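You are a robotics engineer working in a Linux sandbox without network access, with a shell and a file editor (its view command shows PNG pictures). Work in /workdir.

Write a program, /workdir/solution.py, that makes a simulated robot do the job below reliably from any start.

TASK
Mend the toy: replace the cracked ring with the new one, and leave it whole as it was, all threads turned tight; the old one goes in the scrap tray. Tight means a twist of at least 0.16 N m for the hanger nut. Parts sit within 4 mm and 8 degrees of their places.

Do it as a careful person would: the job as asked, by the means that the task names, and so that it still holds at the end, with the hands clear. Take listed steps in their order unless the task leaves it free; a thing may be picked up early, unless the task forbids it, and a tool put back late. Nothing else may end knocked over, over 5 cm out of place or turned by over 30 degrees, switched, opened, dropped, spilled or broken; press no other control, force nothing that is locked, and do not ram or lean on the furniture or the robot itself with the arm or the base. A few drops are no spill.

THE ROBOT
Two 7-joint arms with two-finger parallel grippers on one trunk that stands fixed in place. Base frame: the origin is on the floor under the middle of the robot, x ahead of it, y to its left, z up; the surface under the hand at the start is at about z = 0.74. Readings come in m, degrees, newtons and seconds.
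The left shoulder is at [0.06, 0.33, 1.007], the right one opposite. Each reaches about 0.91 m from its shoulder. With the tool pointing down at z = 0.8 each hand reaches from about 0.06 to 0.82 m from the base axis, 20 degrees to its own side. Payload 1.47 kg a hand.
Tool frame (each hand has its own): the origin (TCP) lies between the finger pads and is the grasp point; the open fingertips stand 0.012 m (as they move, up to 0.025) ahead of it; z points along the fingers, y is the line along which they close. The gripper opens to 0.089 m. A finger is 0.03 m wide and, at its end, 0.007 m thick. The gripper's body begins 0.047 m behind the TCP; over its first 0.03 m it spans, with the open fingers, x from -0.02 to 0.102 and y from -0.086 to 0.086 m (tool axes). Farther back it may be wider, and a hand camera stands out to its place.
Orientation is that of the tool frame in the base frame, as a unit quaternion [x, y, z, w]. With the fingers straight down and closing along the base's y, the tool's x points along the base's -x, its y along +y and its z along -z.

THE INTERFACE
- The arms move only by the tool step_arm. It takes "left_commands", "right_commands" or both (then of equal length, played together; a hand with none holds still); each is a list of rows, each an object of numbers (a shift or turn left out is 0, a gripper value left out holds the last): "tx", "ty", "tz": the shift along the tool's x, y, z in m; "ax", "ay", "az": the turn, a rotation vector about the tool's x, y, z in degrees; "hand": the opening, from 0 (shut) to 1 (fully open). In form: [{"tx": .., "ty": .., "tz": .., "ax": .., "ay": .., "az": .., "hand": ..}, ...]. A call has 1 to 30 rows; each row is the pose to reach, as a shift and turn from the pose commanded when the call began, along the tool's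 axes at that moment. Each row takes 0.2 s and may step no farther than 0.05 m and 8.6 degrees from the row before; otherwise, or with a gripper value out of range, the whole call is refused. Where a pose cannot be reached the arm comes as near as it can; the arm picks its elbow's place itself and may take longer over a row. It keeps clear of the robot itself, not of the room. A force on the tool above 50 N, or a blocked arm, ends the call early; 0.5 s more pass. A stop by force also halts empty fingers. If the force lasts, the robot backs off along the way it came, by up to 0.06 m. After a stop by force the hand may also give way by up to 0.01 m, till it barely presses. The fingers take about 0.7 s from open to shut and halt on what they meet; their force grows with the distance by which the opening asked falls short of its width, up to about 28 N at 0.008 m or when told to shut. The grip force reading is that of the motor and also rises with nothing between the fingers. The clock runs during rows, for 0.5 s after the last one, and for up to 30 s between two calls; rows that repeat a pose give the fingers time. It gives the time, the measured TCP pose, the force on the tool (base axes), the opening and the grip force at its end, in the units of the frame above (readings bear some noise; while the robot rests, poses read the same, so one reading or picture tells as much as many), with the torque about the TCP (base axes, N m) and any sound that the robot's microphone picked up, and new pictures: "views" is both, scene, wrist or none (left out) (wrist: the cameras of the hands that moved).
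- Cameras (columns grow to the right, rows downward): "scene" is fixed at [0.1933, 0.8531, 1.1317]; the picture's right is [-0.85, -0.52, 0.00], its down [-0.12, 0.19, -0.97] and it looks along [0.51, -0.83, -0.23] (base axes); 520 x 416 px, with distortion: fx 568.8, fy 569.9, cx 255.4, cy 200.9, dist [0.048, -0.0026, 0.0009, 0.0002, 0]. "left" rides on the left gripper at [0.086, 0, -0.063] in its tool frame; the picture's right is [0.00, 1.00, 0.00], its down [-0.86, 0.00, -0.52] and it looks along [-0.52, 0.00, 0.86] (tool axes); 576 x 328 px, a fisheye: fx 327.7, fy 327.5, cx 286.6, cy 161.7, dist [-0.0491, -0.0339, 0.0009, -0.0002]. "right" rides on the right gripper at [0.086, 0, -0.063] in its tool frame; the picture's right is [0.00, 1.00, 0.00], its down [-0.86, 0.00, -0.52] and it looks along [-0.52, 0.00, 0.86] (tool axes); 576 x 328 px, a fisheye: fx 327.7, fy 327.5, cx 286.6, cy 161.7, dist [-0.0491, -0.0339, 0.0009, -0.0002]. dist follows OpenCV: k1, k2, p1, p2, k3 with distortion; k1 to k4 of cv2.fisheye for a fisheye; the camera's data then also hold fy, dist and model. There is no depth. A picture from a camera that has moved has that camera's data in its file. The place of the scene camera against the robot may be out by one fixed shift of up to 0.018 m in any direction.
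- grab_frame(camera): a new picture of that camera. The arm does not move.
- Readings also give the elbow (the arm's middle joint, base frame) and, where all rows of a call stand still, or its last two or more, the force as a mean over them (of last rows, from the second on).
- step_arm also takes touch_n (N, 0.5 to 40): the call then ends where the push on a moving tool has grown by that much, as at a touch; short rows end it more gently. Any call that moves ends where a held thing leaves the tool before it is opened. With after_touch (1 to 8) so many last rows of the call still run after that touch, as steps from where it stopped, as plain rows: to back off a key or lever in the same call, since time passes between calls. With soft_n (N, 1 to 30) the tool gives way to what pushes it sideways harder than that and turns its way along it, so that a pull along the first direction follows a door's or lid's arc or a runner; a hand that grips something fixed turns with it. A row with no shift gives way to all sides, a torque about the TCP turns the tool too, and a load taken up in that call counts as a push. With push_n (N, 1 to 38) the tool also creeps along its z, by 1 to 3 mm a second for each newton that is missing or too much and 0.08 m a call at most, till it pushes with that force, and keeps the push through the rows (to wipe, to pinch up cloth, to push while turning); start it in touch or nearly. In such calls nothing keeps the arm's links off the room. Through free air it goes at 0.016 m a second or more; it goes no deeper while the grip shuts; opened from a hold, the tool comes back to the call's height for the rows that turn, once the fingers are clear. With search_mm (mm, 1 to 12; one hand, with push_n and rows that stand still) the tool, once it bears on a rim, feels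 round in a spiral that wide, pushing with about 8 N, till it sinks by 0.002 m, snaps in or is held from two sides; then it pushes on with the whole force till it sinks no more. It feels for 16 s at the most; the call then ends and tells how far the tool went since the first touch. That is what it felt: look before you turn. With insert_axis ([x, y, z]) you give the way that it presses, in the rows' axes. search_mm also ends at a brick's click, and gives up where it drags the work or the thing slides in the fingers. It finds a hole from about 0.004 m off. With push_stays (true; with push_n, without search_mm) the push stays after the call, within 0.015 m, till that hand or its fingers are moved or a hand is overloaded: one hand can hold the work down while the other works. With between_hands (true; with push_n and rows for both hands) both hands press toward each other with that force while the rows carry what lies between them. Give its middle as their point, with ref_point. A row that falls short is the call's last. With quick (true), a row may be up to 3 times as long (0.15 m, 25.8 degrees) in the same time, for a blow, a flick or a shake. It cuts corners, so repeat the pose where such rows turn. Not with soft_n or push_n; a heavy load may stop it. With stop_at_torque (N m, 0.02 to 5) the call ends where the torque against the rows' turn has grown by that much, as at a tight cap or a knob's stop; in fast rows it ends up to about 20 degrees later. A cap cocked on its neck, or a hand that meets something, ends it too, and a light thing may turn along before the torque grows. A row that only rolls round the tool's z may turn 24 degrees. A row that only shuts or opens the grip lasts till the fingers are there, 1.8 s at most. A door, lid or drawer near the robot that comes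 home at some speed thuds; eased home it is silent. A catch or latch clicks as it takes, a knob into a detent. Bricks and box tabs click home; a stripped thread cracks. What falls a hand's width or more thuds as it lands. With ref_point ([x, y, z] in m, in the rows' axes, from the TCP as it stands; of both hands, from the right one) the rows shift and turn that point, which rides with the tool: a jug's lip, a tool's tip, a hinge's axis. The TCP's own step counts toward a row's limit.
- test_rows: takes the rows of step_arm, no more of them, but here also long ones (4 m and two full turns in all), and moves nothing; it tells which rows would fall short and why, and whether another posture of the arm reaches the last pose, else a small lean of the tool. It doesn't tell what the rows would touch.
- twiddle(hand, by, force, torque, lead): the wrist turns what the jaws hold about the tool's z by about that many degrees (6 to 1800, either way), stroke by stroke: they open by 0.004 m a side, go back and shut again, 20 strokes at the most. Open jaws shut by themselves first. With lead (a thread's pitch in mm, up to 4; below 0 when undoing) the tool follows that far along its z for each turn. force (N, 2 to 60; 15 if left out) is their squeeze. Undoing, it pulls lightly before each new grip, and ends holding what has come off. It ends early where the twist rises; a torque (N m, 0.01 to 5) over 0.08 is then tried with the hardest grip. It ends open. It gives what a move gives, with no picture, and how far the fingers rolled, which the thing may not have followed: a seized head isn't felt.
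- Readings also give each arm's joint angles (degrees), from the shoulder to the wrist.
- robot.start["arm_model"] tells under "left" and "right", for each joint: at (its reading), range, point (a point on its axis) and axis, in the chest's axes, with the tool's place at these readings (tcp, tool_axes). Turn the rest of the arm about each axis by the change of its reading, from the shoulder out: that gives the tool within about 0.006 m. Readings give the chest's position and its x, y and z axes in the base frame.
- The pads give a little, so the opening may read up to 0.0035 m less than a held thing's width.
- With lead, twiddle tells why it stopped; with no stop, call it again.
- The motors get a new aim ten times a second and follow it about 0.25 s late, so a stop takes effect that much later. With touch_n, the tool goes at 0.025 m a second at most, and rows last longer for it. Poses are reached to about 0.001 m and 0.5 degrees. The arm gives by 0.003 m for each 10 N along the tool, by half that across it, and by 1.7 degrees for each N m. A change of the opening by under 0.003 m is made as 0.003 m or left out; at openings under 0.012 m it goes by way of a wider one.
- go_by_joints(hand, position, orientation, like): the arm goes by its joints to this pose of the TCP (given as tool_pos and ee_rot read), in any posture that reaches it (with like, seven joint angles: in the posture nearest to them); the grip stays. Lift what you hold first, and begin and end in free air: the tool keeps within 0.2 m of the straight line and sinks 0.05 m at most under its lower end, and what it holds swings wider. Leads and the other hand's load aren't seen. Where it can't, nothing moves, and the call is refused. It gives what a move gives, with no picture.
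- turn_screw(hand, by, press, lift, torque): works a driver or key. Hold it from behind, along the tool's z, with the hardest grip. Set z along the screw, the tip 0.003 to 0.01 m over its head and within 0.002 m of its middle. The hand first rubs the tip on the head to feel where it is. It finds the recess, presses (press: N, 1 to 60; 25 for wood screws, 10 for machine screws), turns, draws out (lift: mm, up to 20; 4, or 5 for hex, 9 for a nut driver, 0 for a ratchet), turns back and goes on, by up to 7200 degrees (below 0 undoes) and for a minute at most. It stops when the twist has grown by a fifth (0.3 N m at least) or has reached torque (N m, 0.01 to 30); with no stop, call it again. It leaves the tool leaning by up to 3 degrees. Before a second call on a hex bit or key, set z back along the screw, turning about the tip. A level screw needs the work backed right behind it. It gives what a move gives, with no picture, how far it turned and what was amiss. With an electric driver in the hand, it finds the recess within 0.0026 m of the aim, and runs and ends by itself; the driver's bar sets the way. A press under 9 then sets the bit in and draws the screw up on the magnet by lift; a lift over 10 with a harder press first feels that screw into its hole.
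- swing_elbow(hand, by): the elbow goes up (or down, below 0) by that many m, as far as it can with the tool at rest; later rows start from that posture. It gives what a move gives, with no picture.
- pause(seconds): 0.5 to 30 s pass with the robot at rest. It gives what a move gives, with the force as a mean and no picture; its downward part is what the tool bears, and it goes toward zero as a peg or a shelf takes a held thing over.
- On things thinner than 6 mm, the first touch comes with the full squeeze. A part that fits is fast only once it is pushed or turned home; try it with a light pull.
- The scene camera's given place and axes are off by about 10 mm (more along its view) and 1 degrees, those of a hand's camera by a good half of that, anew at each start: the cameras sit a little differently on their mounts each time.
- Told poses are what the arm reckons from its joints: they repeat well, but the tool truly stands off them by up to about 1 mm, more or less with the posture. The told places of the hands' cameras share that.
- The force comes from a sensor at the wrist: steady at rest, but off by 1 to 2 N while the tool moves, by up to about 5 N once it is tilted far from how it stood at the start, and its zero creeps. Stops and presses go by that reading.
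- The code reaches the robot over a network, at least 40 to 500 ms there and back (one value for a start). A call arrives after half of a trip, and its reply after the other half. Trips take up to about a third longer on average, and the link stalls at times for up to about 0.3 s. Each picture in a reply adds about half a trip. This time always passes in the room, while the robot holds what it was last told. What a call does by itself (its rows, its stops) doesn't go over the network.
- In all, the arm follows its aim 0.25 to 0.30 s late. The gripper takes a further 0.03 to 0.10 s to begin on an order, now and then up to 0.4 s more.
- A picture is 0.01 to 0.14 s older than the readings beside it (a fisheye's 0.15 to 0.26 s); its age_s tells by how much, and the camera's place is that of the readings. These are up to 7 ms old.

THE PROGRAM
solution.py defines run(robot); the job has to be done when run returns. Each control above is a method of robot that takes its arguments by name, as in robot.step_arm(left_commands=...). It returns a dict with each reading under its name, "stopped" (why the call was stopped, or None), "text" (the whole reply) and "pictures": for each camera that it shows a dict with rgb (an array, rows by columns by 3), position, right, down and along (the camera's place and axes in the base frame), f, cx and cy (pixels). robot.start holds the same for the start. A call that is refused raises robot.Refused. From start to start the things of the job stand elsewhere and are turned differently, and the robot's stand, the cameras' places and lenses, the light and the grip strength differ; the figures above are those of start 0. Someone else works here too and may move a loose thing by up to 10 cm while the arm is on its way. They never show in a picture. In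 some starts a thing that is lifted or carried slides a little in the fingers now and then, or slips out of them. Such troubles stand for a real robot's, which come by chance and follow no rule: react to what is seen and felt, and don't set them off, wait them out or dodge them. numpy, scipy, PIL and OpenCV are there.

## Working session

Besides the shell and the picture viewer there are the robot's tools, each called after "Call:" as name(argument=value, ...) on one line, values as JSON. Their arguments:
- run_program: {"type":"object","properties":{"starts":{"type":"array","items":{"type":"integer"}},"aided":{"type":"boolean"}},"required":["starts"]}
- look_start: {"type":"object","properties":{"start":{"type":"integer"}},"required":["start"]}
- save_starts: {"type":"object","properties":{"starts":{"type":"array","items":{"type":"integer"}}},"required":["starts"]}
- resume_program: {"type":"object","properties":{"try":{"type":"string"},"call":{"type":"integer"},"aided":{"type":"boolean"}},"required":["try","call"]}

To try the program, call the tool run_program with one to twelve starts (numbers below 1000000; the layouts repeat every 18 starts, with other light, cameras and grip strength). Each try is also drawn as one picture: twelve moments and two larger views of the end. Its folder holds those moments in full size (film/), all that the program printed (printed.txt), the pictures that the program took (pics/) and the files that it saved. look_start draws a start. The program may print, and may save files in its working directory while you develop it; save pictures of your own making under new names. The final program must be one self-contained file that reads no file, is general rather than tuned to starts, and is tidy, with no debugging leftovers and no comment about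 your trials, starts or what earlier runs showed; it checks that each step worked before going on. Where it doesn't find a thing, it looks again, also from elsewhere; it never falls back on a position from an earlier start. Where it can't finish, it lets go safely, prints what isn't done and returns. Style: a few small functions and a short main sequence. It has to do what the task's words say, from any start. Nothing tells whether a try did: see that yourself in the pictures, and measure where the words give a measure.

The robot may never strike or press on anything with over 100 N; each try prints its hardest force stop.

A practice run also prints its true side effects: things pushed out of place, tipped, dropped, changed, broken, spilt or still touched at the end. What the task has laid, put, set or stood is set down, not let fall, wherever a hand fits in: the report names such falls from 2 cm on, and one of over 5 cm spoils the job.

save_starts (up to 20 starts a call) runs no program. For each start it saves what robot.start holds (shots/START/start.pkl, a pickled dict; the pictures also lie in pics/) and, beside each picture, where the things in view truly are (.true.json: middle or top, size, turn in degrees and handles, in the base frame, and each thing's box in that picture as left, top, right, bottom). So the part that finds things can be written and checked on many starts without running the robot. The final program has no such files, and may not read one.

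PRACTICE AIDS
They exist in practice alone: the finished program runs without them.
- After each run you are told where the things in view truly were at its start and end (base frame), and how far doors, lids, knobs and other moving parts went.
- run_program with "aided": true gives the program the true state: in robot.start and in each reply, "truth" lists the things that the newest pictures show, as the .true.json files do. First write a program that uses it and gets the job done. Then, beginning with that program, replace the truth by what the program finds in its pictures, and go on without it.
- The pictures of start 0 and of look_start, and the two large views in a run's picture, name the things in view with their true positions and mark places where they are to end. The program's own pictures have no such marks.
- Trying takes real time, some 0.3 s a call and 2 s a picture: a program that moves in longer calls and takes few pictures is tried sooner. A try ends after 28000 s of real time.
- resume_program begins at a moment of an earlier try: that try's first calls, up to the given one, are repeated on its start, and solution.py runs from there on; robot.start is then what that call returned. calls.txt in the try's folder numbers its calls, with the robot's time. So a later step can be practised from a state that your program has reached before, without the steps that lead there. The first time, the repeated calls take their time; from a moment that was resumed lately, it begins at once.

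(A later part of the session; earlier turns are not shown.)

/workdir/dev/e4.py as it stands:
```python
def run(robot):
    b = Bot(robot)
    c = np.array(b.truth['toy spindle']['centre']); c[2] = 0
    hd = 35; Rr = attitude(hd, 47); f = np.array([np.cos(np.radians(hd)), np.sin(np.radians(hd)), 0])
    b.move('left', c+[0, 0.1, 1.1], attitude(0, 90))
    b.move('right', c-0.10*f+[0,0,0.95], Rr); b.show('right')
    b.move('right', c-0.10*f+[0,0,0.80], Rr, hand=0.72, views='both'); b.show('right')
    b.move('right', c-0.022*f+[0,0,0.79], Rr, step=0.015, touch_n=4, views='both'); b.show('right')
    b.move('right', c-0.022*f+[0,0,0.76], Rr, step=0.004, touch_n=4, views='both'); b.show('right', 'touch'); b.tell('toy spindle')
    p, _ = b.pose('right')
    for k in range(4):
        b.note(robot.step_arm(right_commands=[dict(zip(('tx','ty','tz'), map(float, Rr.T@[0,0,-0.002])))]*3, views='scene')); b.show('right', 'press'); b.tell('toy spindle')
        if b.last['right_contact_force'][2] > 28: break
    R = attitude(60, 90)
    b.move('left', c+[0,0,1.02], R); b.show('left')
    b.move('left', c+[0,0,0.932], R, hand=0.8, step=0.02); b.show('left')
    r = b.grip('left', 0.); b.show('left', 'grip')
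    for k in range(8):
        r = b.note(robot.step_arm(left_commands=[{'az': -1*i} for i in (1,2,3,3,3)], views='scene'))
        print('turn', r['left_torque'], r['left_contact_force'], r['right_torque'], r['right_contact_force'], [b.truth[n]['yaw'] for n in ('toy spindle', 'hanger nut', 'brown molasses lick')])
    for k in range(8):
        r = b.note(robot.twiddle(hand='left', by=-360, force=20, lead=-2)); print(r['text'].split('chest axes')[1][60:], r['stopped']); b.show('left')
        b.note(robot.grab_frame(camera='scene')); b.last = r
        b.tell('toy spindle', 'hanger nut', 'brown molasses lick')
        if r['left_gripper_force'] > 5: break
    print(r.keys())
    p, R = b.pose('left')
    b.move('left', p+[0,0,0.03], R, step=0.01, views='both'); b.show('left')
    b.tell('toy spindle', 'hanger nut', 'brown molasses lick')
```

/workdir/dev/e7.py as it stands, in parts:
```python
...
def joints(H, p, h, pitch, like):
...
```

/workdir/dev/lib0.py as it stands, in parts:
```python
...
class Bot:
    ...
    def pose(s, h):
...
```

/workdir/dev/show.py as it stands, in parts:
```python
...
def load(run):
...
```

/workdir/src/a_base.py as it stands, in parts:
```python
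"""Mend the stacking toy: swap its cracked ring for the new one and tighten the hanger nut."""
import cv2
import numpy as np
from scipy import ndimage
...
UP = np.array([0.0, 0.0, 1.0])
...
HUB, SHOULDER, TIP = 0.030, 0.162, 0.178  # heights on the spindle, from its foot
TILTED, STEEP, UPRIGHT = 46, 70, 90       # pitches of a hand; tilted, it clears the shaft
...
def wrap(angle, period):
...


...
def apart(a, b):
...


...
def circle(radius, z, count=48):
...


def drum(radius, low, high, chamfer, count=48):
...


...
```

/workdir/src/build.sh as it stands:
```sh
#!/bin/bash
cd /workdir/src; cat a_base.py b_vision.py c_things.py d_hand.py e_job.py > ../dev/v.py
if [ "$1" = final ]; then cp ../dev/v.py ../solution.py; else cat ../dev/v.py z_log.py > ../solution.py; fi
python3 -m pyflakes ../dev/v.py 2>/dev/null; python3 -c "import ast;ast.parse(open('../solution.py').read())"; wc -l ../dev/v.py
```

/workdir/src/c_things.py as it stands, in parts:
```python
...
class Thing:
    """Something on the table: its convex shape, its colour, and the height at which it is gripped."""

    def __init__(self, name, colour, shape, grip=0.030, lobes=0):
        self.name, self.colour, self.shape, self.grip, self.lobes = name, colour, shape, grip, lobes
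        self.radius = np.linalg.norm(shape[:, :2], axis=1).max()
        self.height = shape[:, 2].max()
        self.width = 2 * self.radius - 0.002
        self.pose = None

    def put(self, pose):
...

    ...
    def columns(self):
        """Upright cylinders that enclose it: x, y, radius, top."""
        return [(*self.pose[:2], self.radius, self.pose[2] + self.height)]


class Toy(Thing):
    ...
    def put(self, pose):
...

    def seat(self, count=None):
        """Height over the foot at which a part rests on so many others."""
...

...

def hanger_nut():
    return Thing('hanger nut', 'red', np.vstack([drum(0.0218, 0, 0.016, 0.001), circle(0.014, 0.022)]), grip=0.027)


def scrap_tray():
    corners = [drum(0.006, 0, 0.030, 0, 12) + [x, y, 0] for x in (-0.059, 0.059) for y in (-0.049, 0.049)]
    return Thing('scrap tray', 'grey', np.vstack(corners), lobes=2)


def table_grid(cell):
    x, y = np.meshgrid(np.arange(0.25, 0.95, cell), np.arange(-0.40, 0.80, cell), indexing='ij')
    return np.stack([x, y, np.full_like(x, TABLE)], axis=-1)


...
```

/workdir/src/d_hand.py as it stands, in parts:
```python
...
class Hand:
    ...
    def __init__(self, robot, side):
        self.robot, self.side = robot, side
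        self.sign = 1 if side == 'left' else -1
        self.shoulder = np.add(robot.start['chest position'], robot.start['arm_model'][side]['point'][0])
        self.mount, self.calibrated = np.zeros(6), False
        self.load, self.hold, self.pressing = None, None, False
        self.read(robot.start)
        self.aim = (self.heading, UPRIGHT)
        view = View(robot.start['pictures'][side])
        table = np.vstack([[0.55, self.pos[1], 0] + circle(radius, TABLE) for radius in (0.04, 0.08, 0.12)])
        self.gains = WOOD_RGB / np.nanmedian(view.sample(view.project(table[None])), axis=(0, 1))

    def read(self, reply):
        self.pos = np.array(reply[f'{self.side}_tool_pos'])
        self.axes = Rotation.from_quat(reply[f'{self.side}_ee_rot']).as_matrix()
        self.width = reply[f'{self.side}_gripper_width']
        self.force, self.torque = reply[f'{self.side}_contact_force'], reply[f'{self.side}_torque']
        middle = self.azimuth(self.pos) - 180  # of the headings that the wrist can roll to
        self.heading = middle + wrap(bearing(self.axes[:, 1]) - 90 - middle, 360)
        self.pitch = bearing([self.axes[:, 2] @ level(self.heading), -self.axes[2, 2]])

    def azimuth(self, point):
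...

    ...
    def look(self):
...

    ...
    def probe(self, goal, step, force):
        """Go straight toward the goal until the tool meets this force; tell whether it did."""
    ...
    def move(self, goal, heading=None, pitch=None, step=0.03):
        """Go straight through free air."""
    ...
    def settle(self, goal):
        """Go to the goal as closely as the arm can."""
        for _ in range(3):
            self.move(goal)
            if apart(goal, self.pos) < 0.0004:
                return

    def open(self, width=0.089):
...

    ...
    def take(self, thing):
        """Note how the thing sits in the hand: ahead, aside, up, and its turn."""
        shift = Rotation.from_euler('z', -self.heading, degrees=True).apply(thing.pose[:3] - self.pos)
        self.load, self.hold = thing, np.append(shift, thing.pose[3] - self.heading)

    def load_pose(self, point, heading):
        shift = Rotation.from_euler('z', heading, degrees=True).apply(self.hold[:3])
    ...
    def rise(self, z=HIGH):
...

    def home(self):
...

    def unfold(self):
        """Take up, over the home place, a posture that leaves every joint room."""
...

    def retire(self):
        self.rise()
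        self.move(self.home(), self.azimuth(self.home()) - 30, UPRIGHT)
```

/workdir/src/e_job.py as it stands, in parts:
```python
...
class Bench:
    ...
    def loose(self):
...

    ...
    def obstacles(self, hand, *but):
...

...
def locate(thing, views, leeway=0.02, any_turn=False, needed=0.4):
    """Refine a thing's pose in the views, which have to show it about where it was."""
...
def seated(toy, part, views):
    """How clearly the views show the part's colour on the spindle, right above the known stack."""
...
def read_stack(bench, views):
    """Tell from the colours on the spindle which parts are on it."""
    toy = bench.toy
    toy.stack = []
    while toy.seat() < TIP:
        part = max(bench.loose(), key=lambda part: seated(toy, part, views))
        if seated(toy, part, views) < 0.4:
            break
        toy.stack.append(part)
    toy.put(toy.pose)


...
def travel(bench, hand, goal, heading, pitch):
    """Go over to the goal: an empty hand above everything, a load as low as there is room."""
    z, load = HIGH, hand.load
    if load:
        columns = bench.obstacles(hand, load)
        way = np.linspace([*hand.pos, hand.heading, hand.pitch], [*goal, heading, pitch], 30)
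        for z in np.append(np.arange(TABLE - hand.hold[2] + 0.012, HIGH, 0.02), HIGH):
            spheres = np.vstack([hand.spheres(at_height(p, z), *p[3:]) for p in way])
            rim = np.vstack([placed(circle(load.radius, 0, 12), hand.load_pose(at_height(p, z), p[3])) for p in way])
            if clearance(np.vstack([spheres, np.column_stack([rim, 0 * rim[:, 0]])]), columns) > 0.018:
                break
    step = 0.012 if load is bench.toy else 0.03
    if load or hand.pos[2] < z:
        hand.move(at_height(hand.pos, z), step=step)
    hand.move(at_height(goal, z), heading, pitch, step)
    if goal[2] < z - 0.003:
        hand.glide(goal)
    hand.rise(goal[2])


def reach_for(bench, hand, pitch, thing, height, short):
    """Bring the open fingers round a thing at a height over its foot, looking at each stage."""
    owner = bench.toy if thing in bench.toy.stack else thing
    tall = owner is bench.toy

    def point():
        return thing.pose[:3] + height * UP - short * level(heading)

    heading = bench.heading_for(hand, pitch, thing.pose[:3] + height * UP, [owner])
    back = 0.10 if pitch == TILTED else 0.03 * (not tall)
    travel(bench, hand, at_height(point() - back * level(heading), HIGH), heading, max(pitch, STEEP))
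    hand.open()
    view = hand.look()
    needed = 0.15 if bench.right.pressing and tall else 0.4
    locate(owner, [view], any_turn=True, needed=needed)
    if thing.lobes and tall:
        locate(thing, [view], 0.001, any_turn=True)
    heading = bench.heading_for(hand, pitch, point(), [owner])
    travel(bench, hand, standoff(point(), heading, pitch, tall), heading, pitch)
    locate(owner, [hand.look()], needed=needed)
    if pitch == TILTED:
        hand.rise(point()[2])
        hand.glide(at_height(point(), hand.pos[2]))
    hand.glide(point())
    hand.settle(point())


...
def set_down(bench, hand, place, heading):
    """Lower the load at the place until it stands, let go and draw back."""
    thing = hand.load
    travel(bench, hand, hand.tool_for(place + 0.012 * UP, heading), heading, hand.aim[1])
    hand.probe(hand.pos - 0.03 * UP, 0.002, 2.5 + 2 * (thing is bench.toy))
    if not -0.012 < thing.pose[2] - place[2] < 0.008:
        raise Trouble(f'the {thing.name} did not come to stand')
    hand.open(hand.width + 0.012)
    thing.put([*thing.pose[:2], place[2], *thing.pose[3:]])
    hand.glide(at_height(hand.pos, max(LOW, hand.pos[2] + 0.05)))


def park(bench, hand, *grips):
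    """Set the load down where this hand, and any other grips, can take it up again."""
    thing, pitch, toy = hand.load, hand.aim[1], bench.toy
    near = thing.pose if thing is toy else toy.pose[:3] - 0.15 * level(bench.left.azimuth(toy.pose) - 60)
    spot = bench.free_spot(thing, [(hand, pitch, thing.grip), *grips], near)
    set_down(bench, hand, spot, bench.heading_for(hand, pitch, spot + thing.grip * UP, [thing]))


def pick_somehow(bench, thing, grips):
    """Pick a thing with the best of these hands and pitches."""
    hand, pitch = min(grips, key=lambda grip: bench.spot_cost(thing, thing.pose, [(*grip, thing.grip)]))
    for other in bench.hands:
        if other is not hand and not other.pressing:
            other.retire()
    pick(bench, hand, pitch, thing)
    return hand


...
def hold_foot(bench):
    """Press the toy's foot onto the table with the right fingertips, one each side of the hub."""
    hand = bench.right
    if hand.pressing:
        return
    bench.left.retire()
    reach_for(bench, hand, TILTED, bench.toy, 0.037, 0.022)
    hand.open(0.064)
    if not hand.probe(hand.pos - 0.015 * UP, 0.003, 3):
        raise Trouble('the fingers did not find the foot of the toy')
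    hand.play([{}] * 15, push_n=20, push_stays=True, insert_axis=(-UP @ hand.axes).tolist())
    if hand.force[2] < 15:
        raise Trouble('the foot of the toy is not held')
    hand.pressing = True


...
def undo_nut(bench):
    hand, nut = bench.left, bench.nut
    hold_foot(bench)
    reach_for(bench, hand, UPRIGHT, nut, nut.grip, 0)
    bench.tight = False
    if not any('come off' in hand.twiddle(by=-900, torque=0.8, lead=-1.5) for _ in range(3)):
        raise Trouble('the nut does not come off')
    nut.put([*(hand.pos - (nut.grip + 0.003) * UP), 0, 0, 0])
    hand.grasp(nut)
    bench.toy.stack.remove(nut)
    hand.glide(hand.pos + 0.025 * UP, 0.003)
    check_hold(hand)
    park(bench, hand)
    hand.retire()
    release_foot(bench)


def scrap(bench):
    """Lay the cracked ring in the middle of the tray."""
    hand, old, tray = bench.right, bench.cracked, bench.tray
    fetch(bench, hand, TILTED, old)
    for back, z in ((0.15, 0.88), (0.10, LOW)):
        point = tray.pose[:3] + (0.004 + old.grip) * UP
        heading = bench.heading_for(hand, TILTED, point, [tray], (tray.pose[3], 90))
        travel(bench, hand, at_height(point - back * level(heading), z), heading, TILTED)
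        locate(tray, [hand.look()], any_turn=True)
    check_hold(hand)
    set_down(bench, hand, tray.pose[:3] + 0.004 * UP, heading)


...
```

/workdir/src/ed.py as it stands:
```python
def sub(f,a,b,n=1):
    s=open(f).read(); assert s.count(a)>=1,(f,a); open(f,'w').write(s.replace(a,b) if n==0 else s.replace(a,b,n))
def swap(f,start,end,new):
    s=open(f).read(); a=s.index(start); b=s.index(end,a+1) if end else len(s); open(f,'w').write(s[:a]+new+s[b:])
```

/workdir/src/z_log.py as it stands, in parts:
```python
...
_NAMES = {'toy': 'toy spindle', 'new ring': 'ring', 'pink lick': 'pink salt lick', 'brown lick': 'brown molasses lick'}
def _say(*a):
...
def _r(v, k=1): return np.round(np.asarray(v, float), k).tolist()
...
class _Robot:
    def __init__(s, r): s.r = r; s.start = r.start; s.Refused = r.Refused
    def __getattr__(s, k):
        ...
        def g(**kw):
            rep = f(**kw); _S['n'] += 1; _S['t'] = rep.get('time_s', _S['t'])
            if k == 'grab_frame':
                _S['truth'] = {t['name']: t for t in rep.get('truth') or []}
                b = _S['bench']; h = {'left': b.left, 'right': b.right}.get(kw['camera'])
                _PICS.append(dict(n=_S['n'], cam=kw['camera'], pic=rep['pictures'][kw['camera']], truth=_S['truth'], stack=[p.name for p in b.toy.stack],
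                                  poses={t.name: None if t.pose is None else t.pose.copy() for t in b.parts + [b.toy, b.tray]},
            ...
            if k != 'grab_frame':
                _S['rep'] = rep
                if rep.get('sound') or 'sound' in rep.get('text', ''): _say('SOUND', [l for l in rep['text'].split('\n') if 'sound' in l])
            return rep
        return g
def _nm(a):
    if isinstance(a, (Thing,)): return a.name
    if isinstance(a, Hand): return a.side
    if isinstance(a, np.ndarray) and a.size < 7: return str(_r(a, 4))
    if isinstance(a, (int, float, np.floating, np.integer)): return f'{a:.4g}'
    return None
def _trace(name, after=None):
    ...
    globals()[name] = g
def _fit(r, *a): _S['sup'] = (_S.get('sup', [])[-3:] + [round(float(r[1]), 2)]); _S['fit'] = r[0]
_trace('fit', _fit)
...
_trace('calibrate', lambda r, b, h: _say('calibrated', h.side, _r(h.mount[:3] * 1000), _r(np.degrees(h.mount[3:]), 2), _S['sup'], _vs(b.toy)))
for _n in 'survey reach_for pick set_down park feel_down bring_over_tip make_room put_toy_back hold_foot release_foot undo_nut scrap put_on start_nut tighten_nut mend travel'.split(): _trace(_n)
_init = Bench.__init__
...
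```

```bash
cd /workdir/src; cat > /tmp/p.py <<'E'
from ed import *
sub('c_things.py',"""    def __init__(self, name, colour, shape, grip=0.030, lobes=0):
        self.name, self.colour, self.shape, self.grip, self.lobes = name, colour, shape, grip, lobes
""","""    def __init__(self, name, colour, shape, grip=0.030, lobes=0, eye=0.0):
        self.name, self.colour, self.shape = name, colour, shape
        self.grip, self.lobes, self.eye = grip, lobes, eye
""")
sub('c_things.py',"self.pose[2] + self.height)]","self.pose[2] + self.height + self.eye)]")
swap('c_things.py',"def hanger_nut","def table_grid",'''def hanger_nut():
    shape = np.vstack([drum(0.0226, 0, 0.0145, 0, 12), circle(0.0185, 0.0195, 12)])
    return Thing('hanger nut', 'red', shape, grip=0.027, lobes=12, eye=0.028)


def scrap_tray():
    corners = [drum(0.010, 0, 0.029, 0, 16) + [x, y, 0] for x in (-0.053, 0.053) for y in (-0.043, 0.043)]
    return Thing('scrap tray', 'grey', np.vstack(corners), lobes=2)


''')
sub('d_hand.py',"self.load, self.hold, self.pressing = None, None, False","self.load, self.hold, self.hold_pitch, self.pressing = None, None, None, False")
sub('d_hand.py',"        self.force, self.torque = ","        self.joints = reply[f'{self.side}_joint angles']\n        self.force, self.torque = ")
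sub('d_hand.py',"thing.pose[3] - self.heading)\n","thing.pose[3] - self.heading)\n        self.hold_pitch = self.aim[1]\n")
swap('d_hand.py',"    def retire(self):",None,'''    def retire(self):
        """Go home above everything, and unfold there if the arm has wound itself up."""
        self.rise()
        with suppress(Trouble):
            self.move(self.home(), self.azimuth(self.home()) - 30, UPRIGHT)
        if abs(self.joints[2]) > 25 or apart(self.pos, self.home()) > 0.01:
            self.unfold()


''')
sub('a_base.py',"import cv2\n","from contextlib import suppress\n\nimport cv2\n")
swap('e_job.py',"    while toy.seat() < TIP:","    toy.put(toy.pose)",'''    while bench.nut not in toy.stack:
        fitting = [part for part in bench.loose()
                   if (toy.seat() > SHOULDER if part is bench.nut else toy.seat() + part.height < TIP)]
        scores = [seated(toy, part, views) for part in fitting]
        if max(scores, default=0) < 0.4:
            break
        toy.stack.append(fitting[np.argmax(scores)])
''')
sub('e_job.py',"    if load:\n        columns = bench.obstacles(hand, load)","    if load and pitch == hand.aim[1]:\n        columns = bench.obstacles(hand, load)")
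sub('e_job.py',"heading, hand.aim[1])\n    hand.probe(hand.pos - 0.03","heading, hand.hold_pitch)\n    hand.probe(hand.pos - 0.03")
sub('e_job.py',"thing, pitch, toy = hand.load, hand.aim[1], bench.toy","thing, pitch, toy = hand.load, hand.hold_pitch, bench.toy")
sub('e_job.py',"locate(tray, [hand.look()], any_turn=True)","locate(tray, [hand.look()], any_turn=True, needed=0.3)")
sub('e_job.py',"nut.put([*(hand.pos - (nut.grip + 0.003) * UP), 0, 0, 0])","nut.put([*(hand.pos - (nut.grip + 0.003) * UP), hand.heading + 15, 0, 0])")
sub('e_job.py',"    if thing.lobes and tall:","    if thing.lobes and tall and pitch == TILTED:")
sub('z_log.py',"""                _S['rep'] = rep
""","""                _S['rep'] = rep
                for t in rep.get('truth') or []:
                    if 'centre' not in t: continue
                    s = (t['centre'], t['yaw'], t['tilt']); o = _S.setdefault('last', {}).get(t['name'])
                    held = [_NAMES.get(h.load.name, h.load.name) for h in _S['bench'].hands if h.load]
                    if o and t['name'] not in held and (np.abs(np.subtract(o[0], s[0])).max() > 0.0025 or abs(wrap(o[1] - s[1], 360)) > 3 or abs(o[2] - s[2]) > 2):
                        if t['name'] in ('toy spindle', 'scrap tray') or t['name'] not in [_NAMES.get(p.name, p.name) for p in _S['bench'].toy.stack]: _say('~', t['name'], o, '->', s)
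                        _S['last'][t['name']] = s
                    if not o or t['name'] in held: _S['last'][t['name']] = s
""")
E
python3 /tmp/p.py; ./build.sh
```

```text
987 ../dev/v.py
Traceback (most recent call last):
  File "/tmp/p.py", line 1, in <module>
    from ed import *
ModuleNotFoundError: No module named 'ed'
```

Call:
run_program(starts=[0,4], aided=true)

```text
start 0: the program ran to its end; ended at 537 s after 187 calls; force stops 0; side effects: toy old is still touched; picture: runs/014_start0/film.png
truly, at the start (base frame, m): toy spindle middle [0.585, 0.223, 0.829], turned -107.0 degrees; ring middle [0.511, 0.005, 0.753], turned -67.0 degrees; pink salt lick middle [0.585, 0.223, 0.817], turned -107.0 degrees; yellow roller middle [0.585, 0.223, 0.851], turned -107.0 degrees; brown molasses lick middle [0.585, 0.223, 0.885], turned -107.0 degrees; hanger nut middle [0.585, 0.223, 0.93], turned -107.0 degrees; cracked ring middle [0.585, 0.223, 0.783], turned -107.0 degrees; toy scrap top [0.625, -0.1, 0.744], turned -90.0 degrees; scrap tray middle [0.625, -0.1, 0.755], turned -90.0 degrees
truly, at the end (base frame, m): toy spindle middle [0.588, 0.229, 0.829], turned -106.0 degrees; ring middle [0.511, 0.005, 0.753], turned -67.0 degrees; pink salt lick middle [0.411, 0.3, 0.761], turned -112.0 degrees; yellow roller middle [0.531, 0.52, 0.753], turned -73.0 degrees; brown molasses lick middle [0.63, 0.421, 0.761], turned -90.0 degrees; hanger nut middle [0.512, 0.398, 0.763], turned -110.0 degrees; cracked ring middle [0.404, 0.115, 0.899], turned -93.0 degrees; toy scrap top [0.625, -0.1, 0.744], turned -90.0 degrees; scrap tray middle [0.625, -0.1, 0.755], turned -90.0 degrees; stall toy leaflet middle [0.82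, 0.275, 0.873], turned -96.0 degrees
Looking again: the scrap tray is not where it was.
Looking again: the right hand fell short.
Looking again: the right hand fell short.
Not done: the cracked ring is not in the tray; the toy is not whole; the nut is not tight

start 4: the program ran to its end; ended at 842 s after 377 calls; force stops 0; side effects: none; picture: runs/014_start4/film.png
truly, at the start (base frame, m): toy spindle middle [0.663, 0.081, 0.829], turned -151.0 degrees; ring middle [0.663, 0.202, 0.753], turned -164.0 degrees; pink salt lick middle [0.663, 0.081, 0.817], turned -151.0 degrees; yellow roller middle [0.663, 0.081, 0.851], turned -151.0 degrees; brown molasses lick middle [0.663, 0.081, 0.885], turned -151.0 degrees; hanger nut middle [0.663, 0.081, 0.93], turned -151.0 degrees; cracked ring middle [0.663, 0.081, 0.783], turned -151.0 degrees; toy scrap top [0.725, -0.2, 0.744], turned -90.0 degrees
truly, at the end (base frame, m): toy spindle middle [0.663, 0.083, 0.829], turned -151.0 degrees; ring middle [0.663, 0.083, 0.783], turned -154.0 degrees; pink salt lick middle [0.662, 0.082, 0.817], turned -152.0 degrees; yellow roller middle [0.664, 0.083, 0.851], turned -154.0 degrees; brown molasses lick middle [0.663, 0.082, 0.885], turned -153.0 degrees; hanger nut middle [0.612, 0.361, 0.763], turned -140.0 degrees; cracked ring middle [0.728, -0.201, 0.757], turned -153.0 degrees; toy scrap top [0.725, -0.2, 0.744], turned -90.0 degrees; scrap tray middle [0.725, -0.2, 0.755], turned -90.0 degrees
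Looking again: the brown lick slipped from the fingers.
Looking again: the yellow roller slipped from the fingers.
Looking again: the right hand fell short.
Not done: the toy is not whole; the nut is not tight
```

```bash
cd /workdir/src; cp /tmp/p.py p.py; python3 p.py; ./build.sh; cd ../runs/014_start4; grep -v -E "travel|reach_for|find " log.txt | sed 's/stopped in row/row/; s/the force on the tool changed by as much as was asked.*; the comm[a-z ]*/touch /; s/the force on the tool changed by as much as was asked/touch/' | cut -c1-200
```

```text
999 ../dev/v.py
   1    1.7  * go_by_joints right  [0.4402, -0.2708, 1.0799] [-0.1, 0.1, -0.2] 0.0889  
   2    8.2  * go_by_joints left  [0.4398, 0.3901, 1.0803] [0.0, 0.1, 0.0] 0.0889  
   2    8.2  survey
  28   49.0    stack ['pale', 'pink', 'yellow', 'brown', 'red']
  28   49.0   calibrated left [3.2, -4.0, -2.7] [-0.72, -0.13, -0.24] [0.74, 0.85, 0.69, 0.78] err [-0.6, -1.1, 0.0] yaw 151 true yaw -151.0 tilt 0
  38   65.6   calibrated right [-5.9, 5.8, -2.0] [1.28, -0.21, -0.38] [0.78, 0.83, 0.82, 0.8] err [-0.6, -1.1, 0.0] yaw 151 true yaw -151.0 tilt 0
  38   65.6  mend
  38   65.6   make_room
  38   65.6   undo_nut
  38   65.6    hold_foot
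  42   73.6      locate toy [0.662, 0.0803] 0.65 err [-1.0, -0.7, 0.0] yaw 151 true yaw -151.0 tilt 0
  47   84.5      locate toy [0.6613, 0.0803] 0.78 err [-1.7, -0.7, 0.0] yaw 151 true yaw -151.0 tilt 0
  54   99.7     * step_arm right row 4 (right hand): touch [0.64, 0.0803, 0.7727] [-0.3, 0.3, 0.5] 0.064  
  55  103.8     * step_arm right  [0.6443, 0.0836, 0.7724] [-0.7, 0.9, 19.2] 0.064  
  58  109.3     locate toy [0.6648, 0.0833] 0.45 err [-1.2, -0.7, 0.0] yaw 151 true yaw -151.0 tilt 0
  62  113.6     locate toy [0.6652, 0.0833] 0.45 err [-0.8, -0.7, 0.0] yaw 151 true yaw -151.0 tilt 0
  66  181.6    * twiddle left  [0.6656, 0.0844, 0.937] [-0.2, 0.2, -0.1] 0.0631 -720.0 5
  67  240.3    * twiddle left it has come off its thread and is still held [0.6663, 0.0842, 0.9446] [0.0, 0.1, -1.1] 0.0429 -720.0 5
  70  244.3    hold hanger nut [-1.0, -1.6, -28.2] tilt [0.5, 0.0] w 0.0429 0.6 err [-1.1, -0.8, -0.2] yaw 150 true yaw -150.0 tilt 1
  70  244.3    park left
  70  244.3     set_down left [0.61, 0.36, 0.74] -31.88
  75  261.1      * step_arm left row 9 (left hand): touch [0.6126, 0.3611, 0.7682] [-0.4, -0.3, -0.2] 0.0429  
  79  271.7    release_foot
  80  273.0     * step_arm right row 5 (right hand): the held thing left the tool; the commanded pose is now the meas [0.6414, 0.0804, 0.7732] [1.4, 0.2, 2.4] 0.0645  
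  85  283.5   pick left 46 brown lick
  88  288.7     locate toy [0.6652, 0.081] 0.76 err [0.2, -2.0, 0.0] yaw 151 true yaw -151.0 tilt 0
  92  298.6     locate toy [0.6646, 0.0822] 0.88 err [-0.4, -0.8, 0.0] yaw 151 true yaw -151.0 tilt 0
  99  313.4    * step_arm left row 12 (left hand): the held thing left the tool; the commanded pose is now the meas [0.6629, 0.0843, 0.9453] [1.6, -0.4, 2.2] 0.0  
  99  313.4    TROUBLE pick the brown lick slipped from the fingers support [0.45, 0.6, 0.76, 0.88] [[30.0, 20.0, -14.0, 107.0, 66.0, 35.0, 89.0], [33.0, -20.0, -20.0, 117.0, -7.0, 82.0, -144.0]]
  99  313.4  survey
 107  322.5   locate toy [0.6622, 0.082] 0.81 err [-1.8, -1.0, -0.0] yaw 151 true yaw -151.0 tilt 0
 107  322.5   stack ['pale', 'pink', 'yellow', 'brown']
 107  322.5  mend
 107  322.5   make_room
 108  324.8   pick left 46 brown lick
 111  328.9     locate toy [0.6641, 0.0813] 0.78 err [0.1, -1.7, -0.0] yaw 151 true yaw -151.0 tilt 0
 115  338.5     locate toy [0.6633, 0.0824] 0.88 err [-0.7, -0.6, -0.0] yaw 151 true yaw -151.0 tilt 0
 124  357.3   park left
 124  357.3    set_down left [0.73, 0.36, 0.74] -41.44
 128  367.3     * step_arm left row 9 (left hand): touch [0.7285, 0.3625, 0.7742] [0.6, -0.1, -0.2] 0.0557  
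 131  373.9   pick left 46 yellow roller
 135  380.0     locate toy [0.6636, 0.08] 0.81 err [0.6, -3.0, -0.0] yaw 151 true yaw -151.0 tilt 0
 135  380.0     locate yellow roller [0.6626, 0.0813] 0.69 err [-0.4, -1.7, -0.0] yaw 0 true yaw -151.0 tilt 0
 140  391.2     locate toy [0.6628, 0.0818] 0.87 err [-0.2, -1.2, -0.0] yaw 151 true yaw -151.0 tilt 0
 149  411.0   park left
 149  411.0    set_down left [0.51, 0.26, 0.74] -44.84
 153  420.2     * step_arm left row 9 (left hand): touch [0.5084, 0.2629, 0.7703] [-0.3, 0.1, 0.4] 0.0548  
 156  426.9   pick left 46 pink lick
 160  432.3     locate toy [0.6632, 0.0801] 0.82 err [0.2, -2.9, -0.0] yaw 151 true yaw -151.0 tilt 0
 164  442.1     locate toy [0.6627, 0.0819] 0.88 err [-0.3, -1.1, -0.0] yaw 151 true yaw -151.0 tilt 0
 171  461.9   park left
 171  461.9    set_down left [0.51, 0.44, 0.74] -22.27
 175  472.3     * step_arm left row 9 (left hand): touch [0.5084, 0.4415, 0.7743] [-0.5, 0.1, -0.8] 0.0561  
 177  477.7   scrap
 179  482.8    pick right 46 cracked ring
 182  487.4      locate toy [0.66, 0.0811] 0.78 err [-2.0, -0.9, -0.0] yaw 151 true yaw -151.0 tilt 0
 182  487.4      locate cracked ring [0.6595, 0.0813] 0.8 err [-2.5, -0.7, -0.0] yaw -2 true yaw -151.0 tilt 0
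 186  497.2      locate toy [0.6617, 0.0817] 0.87 err [-0.3, -0.3, -0.0] yaw 151 true yaw -151.0 tilt 0
 198  528.0    locate scrap tray [0.728, -0.2014] 0.22 err [3.0, -1.4, 0.0] yaw 0 true yaw -90.0 tilt 0
 202  532.6    locate scrap tray [0.728, -0.2004] 0.1 err [3.0, -0.4, 0.0] yaw 1 true yaw -90.0 tilt 0
 203  532.6    hold cracked ring [3.5, 1.6, -29.2] tilt [0.8, -0.5] w 0.0528 0.72 err [-0.1, 1.7, 1.7] yaw 7 true yaw -153.0 tilt 0
 203  532.6    set_down right [0.728, -0.2004, 0.744] -3.108
 207  541.0     * step_arm right row 8 (right hand): touch [0.7244, -0.2009, 0.7745] [0.1, 0.1, 0.6] 0.0528  
 209  546.4   put_on new ring
 211  552.2    pick left 46 new ring
 214  555.9      locate new ring [0.6623, 0.2008] 0.93 err [-0.7, -1.2, 0.0] yaw -0 true yaw -164.0 tilt 0
 219  567.0      locate new ring [0.6628, 0.2005] 0.76 err [-0.2, -1.5, 0.0] yaw 1 true yaw -164.0 tilt 0
 224  579.0    bring_over_tip left -38.42 46
 228  584.2     locate toy [0.6619, 0.0812] 0.82 err [-0.1, -0.8, -0.0] yaw 151 true yaw -151.0 tilt 0
 229  584.2     hold new ring [3.3, -1.4, -30.7] tilt [-0.7, 0.0] w 0.0528 0.75 err [0.0, -1.9, 0.9] yaw -7 true yaw -154.0 tilt 0
 232  588.6     hold new ring [3.6, -1.5, -30.3] tilt [-0.8, -1.0] w 0.0528 0.77 err [0.1, -2.3, 0.3] yaw -7 true yaw -154.0 tilt 0
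 233  590.0    feel_down left [0.6619, 0.0812, 0.74] 0.912 0.002
 234  592.2    feel_down left [0.6619, 0.0812, 0.74] 0.895 0.002
 235  595.0    feel_down left [0.6619, 0.0812, 0.74] 0.776 0.004
 238  604.4    * step_arm left row 5 (left hand): touch [0.6606, 0.0849, 0.8009] [0.5, -0.2, 0.2] 0.0528  
 242  609.2   put_on pink lick
 243  610.6    pick left 46 pink lick
 247  617.5      locate pink lick [0.5108, 0.4391] 0.93 err [-0.2, -0.9, 0.0] yaw 151 true yaw -115.0 tilt 0
 251  627.1      locate pink lick [0.5114, 0.4391] 0.84 err [0.4, -0.9, 0.0] yaw 151 true yaw -115.0 tilt 0
 256  638.9    bring_over_tip left -58.46 46
 260  644.9     locate toy [0.662, 0.0819] 0.77 err [-0.0, -1.1, -0.0] yaw 151 true yaw -151.0 tilt 0
 261  644.9     hold pink lick [2.0, -1.1, -33.9] tilt [-0.2, 0.0] w 0.0557 0.77 err [-0.9, -0.3, 0.3] yaw 152 true yaw -152.0 tilt 0
 264  649.2     hold pink lick [2.3, -1.3, -33.8] tilt [0.2, 0.3] w 0.0557 0.86 err [-0.6, -0.3, 0.6] yaw 152 true yaw -152.0 tilt 0
 265  650.6    feel_down left [0.662, 0.0819, 0.74] 0.912 0.002
 266  652.6    feel_down left [0.662, 0.0819, 0.74] 0.895 0.002
 267  655.4    feel_down left [0.662, 0.0819, 0.74] 0.802 0.004
 269  663.0    * step_arm left row 6 (left hand): touch [0.6613, 0.084, 0.8296] [-0.3, 0.5, -0.1] 0.0557  
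 273  667.6   put_on yellow roller
 274  669.0    pick left 46 yellow roller
 278  674.9      locate yellow roller [0.5101, 0.2592] 0.77 err [0.1, -1.8, 0.0] yaw -3 true yaw -140.0 tilt 0
 283  686.0      locate yellow roller [0.511, 0.2584] 0.75 err [1.0, -2.6, 0.0] yaw 0 true yaw -140.0 tilt 0
 290  700.3    bring_over_tip left -56.39 46
 291  701.5      * step_arm left row 3 (left hand): the held thing left the tool; the commanded pose is now the measu [0.5088, 0.2608, 0.8029] [0.3, -0.1, -0.6] 0.026  
 291  701.5  survey
 299  711.2   locate toy [0.6616, 0.0811] 0.76 err [-1.4, -1.9, -0.0] yaw 151 true yaw -151.0 tilt 0
 299  711.2   stack ['green', 'pink']
 299  711.2  mend
 299  711.2   make_room
 299  711.2   put_on yellow roller
 300  713.8    pick left 46 yellow roller
 303  716.8      locate yellow roller [0.5103, 0.2562] 0.92 err [0.3, -1.8, 0.0] yaw -0 true yaw -146.0 tilt 0
 307  726.7      locate yellow roller [0.5109, 0.2556] 0.73 err [0.9, -2.4, 0.0] yaw 2 true yaw -146.0 tilt 0
 312  738.8    bring_over_tip left -52.47 46
 316  743.7     locate toy [0.6623, 0.0809] 0.5 err [-0.7, -2.1, -0.0] yaw 151 true yaw -151.0 tilt 0
 317  743.7     hold yellow roller [1.2, -1.0, -29.6] tilt [-0.1, -0.3] w 0.0537 0.69 err [0.1, -0.9, 0.8] yaw -4 true yaw -154.0 tilt 0
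 320  748.2     hold yellow roller [1.4, -1.3, -29.4] tilt [-1.0, -0.5] w 0.0537 0.7 err [-0.3, -1.3, 0.6] yaw -5 true yaw -154.0 tilt 1
 321  749.5    feel_down left [0.6623, 0.0809, 0.74] 0.912 0.002
 322  751.8    feel_down left [0.6623, 0.0809, 0.74] 0.895 0.002
 323  754.0     * step_arm left row 8 (left hand): touch [0.6629, 0.0826, 0.9302] [0.2, 1.0, -1.2] 0.0537  
 327  759.0     * step_arm left row 4 (left hand): touch [0.6634, 0.0829, 0.9309] [0.3, 0.5, -0.8] 0.0537  
 330  763.6    feel_down left [0.6629, 0.082, 0.74] 0.844 0.004
 332  769.0    * step_arm left row 6 (left hand): touch [0.6637, 0.0834, 0.868] [-0.1, -0.5, 0.2] 0.0537  
 336  773.4   put_on brown lick
 337  774.8    pick left 46 brown lick
 341  780.7      locate brown lick [0.7292, 0.3597] 0.78 err [-0.8, -1.3, 0.0] yaw 152 true yaw -135.0 tilt 0
 346  791.7      locate brown lick [0.7294, 0.3599] 0.79 err [-0.6, -1.1, 0.0] yaw 152 true yaw -135.0 tilt 0
 351  803.6    bring_over_tip left -58.46 46
 355  809.1     locate toy [0.6628, 0.0811] 0.53 err [-0.2, -1.9, -0.0] yaw 151 true yaw -151.0 tilt 0
 356  809.1     hold brown lick [4.4, -1.2, -33.5] tilt [-1.3, -0.5] w 0.0557 0.49 err [0.4, -1.7, 0.1] yaw 153 true yaw -153.0 tilt 0
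 359  813.2     hold brown lick [4.0, -1.3, -33.1] tilt [-0.8, -0.2] w 0.0557 0.52 err [0.0, -1.4, 0.5] yaw 153 true yaw -153.0 tilt 0
 362  817.0    feel_down left [0.6628, 0.0811, 0.74] 0.912 0.002
 363  819.0    feel_down left [0.6628, 0.0811, 0.74] 0.895 0.002
 364  821.9    feel_down left [0.6628, 0.0811, 0.74] 0.87 0.004
 366  826.0    * step_arm left row 6 (left hand): touch [0.6617, 0.0848, 0.8977] [0.4, 0.4, 0.1] 0.0557  
 370  830.5   tighten_nut
 370  830.5    hold_foot
```

View /workdir/runs/014_start4/film.png

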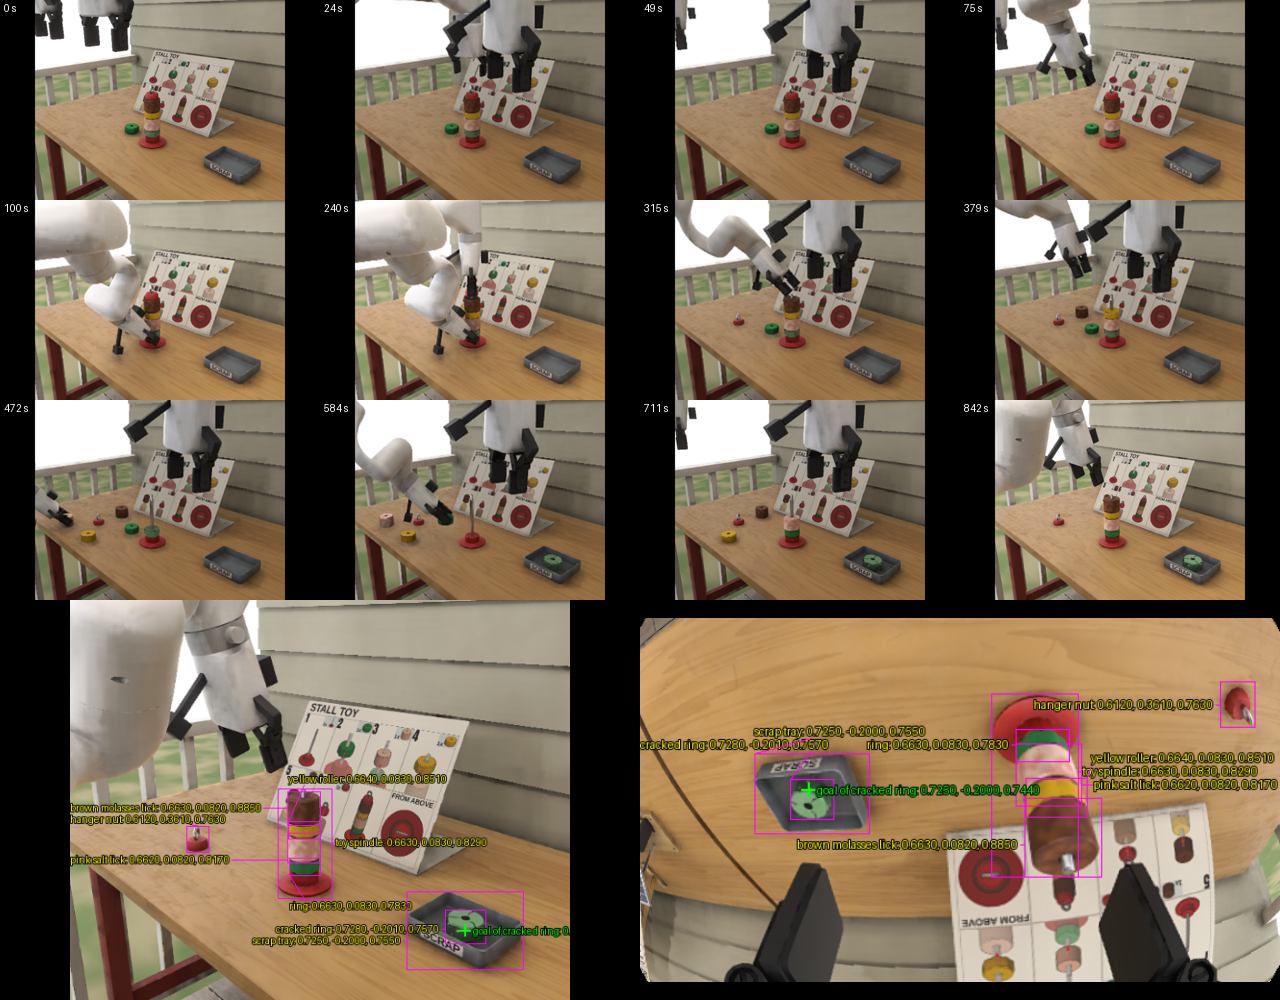

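```bash
cd /workdir/runs/014_start4; tail -4 log.txt | cut -c1-250; grep TROUBLE log.txt | cut -c1-250;  grep TROUBLE ../014_start0/log.txt | cut -c1-250; sed -n '98,101p;290,292p' calls.txt | cut -c1-250; cat ../../dev/kin.py | head -60
```

```text
 370  830.5    hold_foot
 372  835.6     reach_for right 46 toy 0.037 0.022
 372  835.6      travel right [0.5409, 0.0848, 1.0] -1.711 70
 377  841.9       TROUBLE travel the right hand fell short support [0.79, 0.53, 0.49, 0.52] [[-128.0, 29.0, 134.0, 116.0, -21.0, 86.0, 169.0], [52.0, 62.0, -74.0, 24.0, -124.0, -94.0, 31.0]]
  99  313.4    TROUBLE pick the brown lick slipped from the fingers support [0.45, 0.6, 0.76, 0.88] [[30.0, 20.0, -14.0, 107.0, 66.0, 35.0, 89.0], [33.0, -20.0, -20.0, 117.0, -7.0, 82.0, -144.0]]
 291  701.5      TROUBLE travel the yellow roller slipped from the fingers support [0.77, 0.75, 0.77, 0.75] [[-77.0, 42.0, 68.0, 155.0, -10.0, -13.0, 122.0], [62.0, 30.0, -83.0, 86.0, -150.0, -91.0, 1.0]]
 377  841.9       TROUBLE travel the right hand fell short support [0.79, 0.53, 0.49, 0.52] [[-128.0, 29.0, 134.0, 116.0, -21.0, 86.0, 169.0], [52.0, 62.0, -74.0, 24.0, -124.0, -94.0, 31.0]]
 167  506.1     TROUBLE locate the scrap tray is not where it was support [0.37, 0.21, 0.38, 0.14] [[-5.0, -18.0, -4.0, 117.0, -1.0, 81.0, 151.0], [65.0, -2.0, -34.0, 144.0, -94.0, 22.0, -64.0]]
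 180  527.9      TROUBLE travel the right hand fell short support [0.21, 0.38, 0.14, 0.82] [[-5.0, -18.0, -3.0, 117.0, -2.0, 81.0, 151.0], [175.0, -87.0, -89.0, 98.0, -87.0, 90.0, -103.0]]
 187  536.5   TROUBLE survey the right hand fell short support [0.21, 0.38, 0.14, 0.82] [[-5.0, -18.0, -4.0, 117.0, -1.0, 81.0, 151.0], [176.0, -62.0, -92.0, 93.0, -62.0, 87.0, -110.0]]
98 310.4 s step_arm
99 313.4 s step_arm
100 315.0 s step_arm
101 316.6 s step_arm
290 700.3 s step_arm
291 701.5 s step_arm
292 703.1 s step_arm
import numpy as np, pickle
from scipy.optimize import least_squares
from scipy.spatial.transform import Rotation as Rot
from lib1 import attitude, level
M = pickle.load(open('../shots/0/start.pkl','rb'))['arm_model']
def fk(side, q):
    m = M[side]; p = np.array(m['tcp']); R = np.array(m['tool_axes']).T
    for i in range(6,-1,-1):
        r = Rot.from_rotvec(np.array(m['axis'][i])*np.radians(q[i]-m['at'][i])).as_matrix()
        p = r@(p-m['point'][i])+m['point'][i]; R = r@R
    return p+[0,0,1.007], R
def ik(side, p, h, pitch, q0):
    def res(q):
        a, R = fk(side, q); return np.r_[(a-p)*1000, Rot.from_matrix(R.T@attitude(h,pitch)).as_rotvec(degrees=True), q[2]*0.01]
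    r = least_squares(res, q0); return np.round(r.x).astype(int), round(float(np.abs(r.fun[:6]).max()),1)
if __name__=='__main__':
    for d in (0.6,0.80,0.83,0.85):
        for rho in (-12,-22,-40):
            out=[]
            for z in (0.8,0.965):
                q,e=ik('right', np.array([0.06,-0.33,z])+d*level(47), 47+rho, 46, [50,40,0,80,-60,20,-100]); out.append((q[3:].tolist(),e))
            print('R',d,rho,out)
    for d in (0.40,0.46,0.55,0.68,0.72):
        for rho in (-20,-45,-80):
            out=[]
            for z in (0.77,0.965):
                q,e=ik('left', np.array([0.06,0.33,z])+d*level(0), rho, 46, [0,10,0,120,70,35,70]); out.append((q[3:].tolist(),e))
            print('L',d,rho,out)
```

```bash
cd /workdir/src; cat > p.py <<'E'
from ed import *
swap('d_hand.py',"    def retire(self):",None,'''    def wound(self):
        """How far the elbow has swung round from its unfolded place, in degrees."""
        return max(abs(self.joints[2]), -90 * np.sign(self.joints[5]))

    def retire(self):
        """Go home above everything, and unfold there if the arm has wound itself up."""
        self.rise()
        with suppress(Trouble):
            self.move(self.home(), self.azimuth(self.home()) - 30, UPRIGHT)
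        if self.wound() > 15 or apart(self.pos, self.home()) > 0.01:
            self.unfold()


''')
sub('e_job.py',"        if other is not hand and not other.pressing:","        if (other is not hand or hand.wound() > 30) and not other.pressing:")
sub('e_job.py',"    bench.left.retire()\n    reach_for(bench, hand, TILTED, bench.toy, 0.037","    bench.left.retire()\n    hand.retire()\n    reach_for(bench, hand, TILTED, bench.toy, 0.037")
sub('e_job.py',"range(3):\n        try:","range(8):\n        try:")
sub('z_log.py',"for _n in 'survey","_trace('travel', lambda r, b, h, *a: _say('travel', h.side[0], _r(h.pos, 3), round(h.heading), round(h.pitch), [round(j) for j in h.joints]))\nfor _n in 'survey")
sub('z_log.py'," mend travel'"," mend'")
sub('z_log.py',"_S['sup'] = (_S.get('sup', [])[-3:] + [round(float(r[1]), 2)])","_S['sup'] = (_S.get('sup', [])[-3:] + [round(float(r[1]), 2)])")
E
python3 p.py; ./build.sh; cat > ../dev/lg.sh <<'E'
#!/bin/bash
# usage: lg.sh RUN_startS [grep -v pattern]
grep -v -E "${2:-travel|reach_for|find }" /workdir/runs/$1/log.txt | sed 's/stopped in row/row/; s/the force on the tool changed by as much as was asked; the comm[a-z ]*/touch /; s/; the commanded pose[a-z ]*/ /; s/ (\(left\|right\) hand)//; s/true yaw/ty/; s/  */ /g' | cut -c1-${3:-190}
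E
chmod +x ../dev/lg.sh; python3 -c "
import pickle;m=pickle.load(open('../shots/0/start.pkl','rb'))['arm_model'];print(m['left']['range'],m['right']['range'])"
```

```text
1004 ../dev/v.py
[[-175.0, 175.0], [-116.0, 118.0], [-175.0, 175.0], [-3.0, 181.0], [-175.0, 175.0], [-95.0, 178.0], [-175.0, 175.0]] [[-175.0, 175.0], [-116.0, 118.0], [-175.0, 175.0], [-3.0, 181.0], [-175.0, 175.0], [-95.0, 178.0], [-175.0, 175.0]]
```

Call:
run_program(starts=[0,16], aided=true)

```text
start 0: the program ran to its end; ended at 1282 s after 496 calls; force stops 0; side effects: none; picture: runs/015_start0/film.png
truly, at the start (base frame, m): toy spindle middle [0.585, 0.223, 0.829], turned -107.0 degrees; ring middle [0.511, 0.005, 0.753], turned -67.0 degrees; pink salt lick middle [0.585, 0.223, 0.817], turned -107.0 degrees; yellow roller middle [0.585, 0.223, 0.851], turned -107.0 degrees; brown molasses lick middle [0.585, 0.223, 0.885], turned -107.0 degrees; hanger nut middle [0.585, 0.223, 0.93], turned -107.0 degrees; cracked ring middle [0.585, 0.223, 0.783], turned -107.0 degrees; toy scrap top [0.625, -0.1, 0.744], turned -90.0 degrees; scrap tray middle [0.625, -0.1, 0.755], turned -90.0 degrees
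truly, at the end (base frame, m): toy spindle middle [0.591, 0.238, 0.829], turned -106.0 degrees; ring middle [0.591, 0.238, 0.783], turned -57.0 degrees; pink salt lick middle [0.591, 0.238, 0.817], turned -106.0 degrees; yellow roller middle [0.591, 0.238, 0.851], turned -103.0 degrees; brown molasses lick middle [0.591, 0.239, 0.885], turned -77.0 degrees; hanger nut middle [0.591, 0.238, 0.93], turned -105.0 degrees; cracked ring middle [0.626, -0.099, 0.757], turned -109.0 degrees; toy scrap top [0.625, -0.1, 0.744], turned -90.0 degrees; scrap tray middle [0.625, -0.1, 0.755], turned -90.0 degrees
Looking again: the brown lick slipped from the fingers.
Looking again: the hanger nut has shifted in the fingers.
The toy is mended.

start 16: the program ran to its end; ended at 1168 s after 447 calls; force stops 0; side effects: none; picture: runs/015_start16/film.png
truly, at the start (base frame, m): toy spindle middle [0.628, 0.337, 0.829], turned -43.0 degrees; ring middle [0.608, 0.179, 0.753], turned -15.0 degrees; pink salt lick middle [0.628, 0.337, 0.817], turned -43.0 degrees; yellow roller middle [0.628, 0.337, 0.851], turned -43.0 degrees; brown molasses lick middle [0.628, 0.337, 0.885], turned -43.0 degrees; hanger nut middle [0.628, 0.337, 0.93], turned -43.0 degrees; cracked ring middle [0.628, 0.337, 0.783], turned -43.0 degrees; toy scrap top [0.725, -0.05, 0.744], turned -90.0 degrees; scrap tray middle [0.725, -0.05, 0.755], turned -90.0 degrees
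truly, at the end (base frame, m): toy spindle middle [0.63, 0.336, 0.829], turned -42.0 degrees; ring middle [0.63, 0.337, 0.783], turned -46.0 degrees; pink salt lick middle [0.63, 0.336, 0.817], turned -44.0 degrees; yellow roller middle [0.629, 0.337, 0.851], turned -45.0 degrees; brown molasses lick middle [0.63, 0.337, 0.885], turned -43.0 degrees; hanger nut middle [0.63, 0.336, 0.93], turned 132.0 degrees; cracked ring middle [0.726, -0.049, 0.757], turned -78.0 degrees; toy scrap top [0.725, -0.05, 0.744], turned -90.0 degrees
The toy is mended.
```

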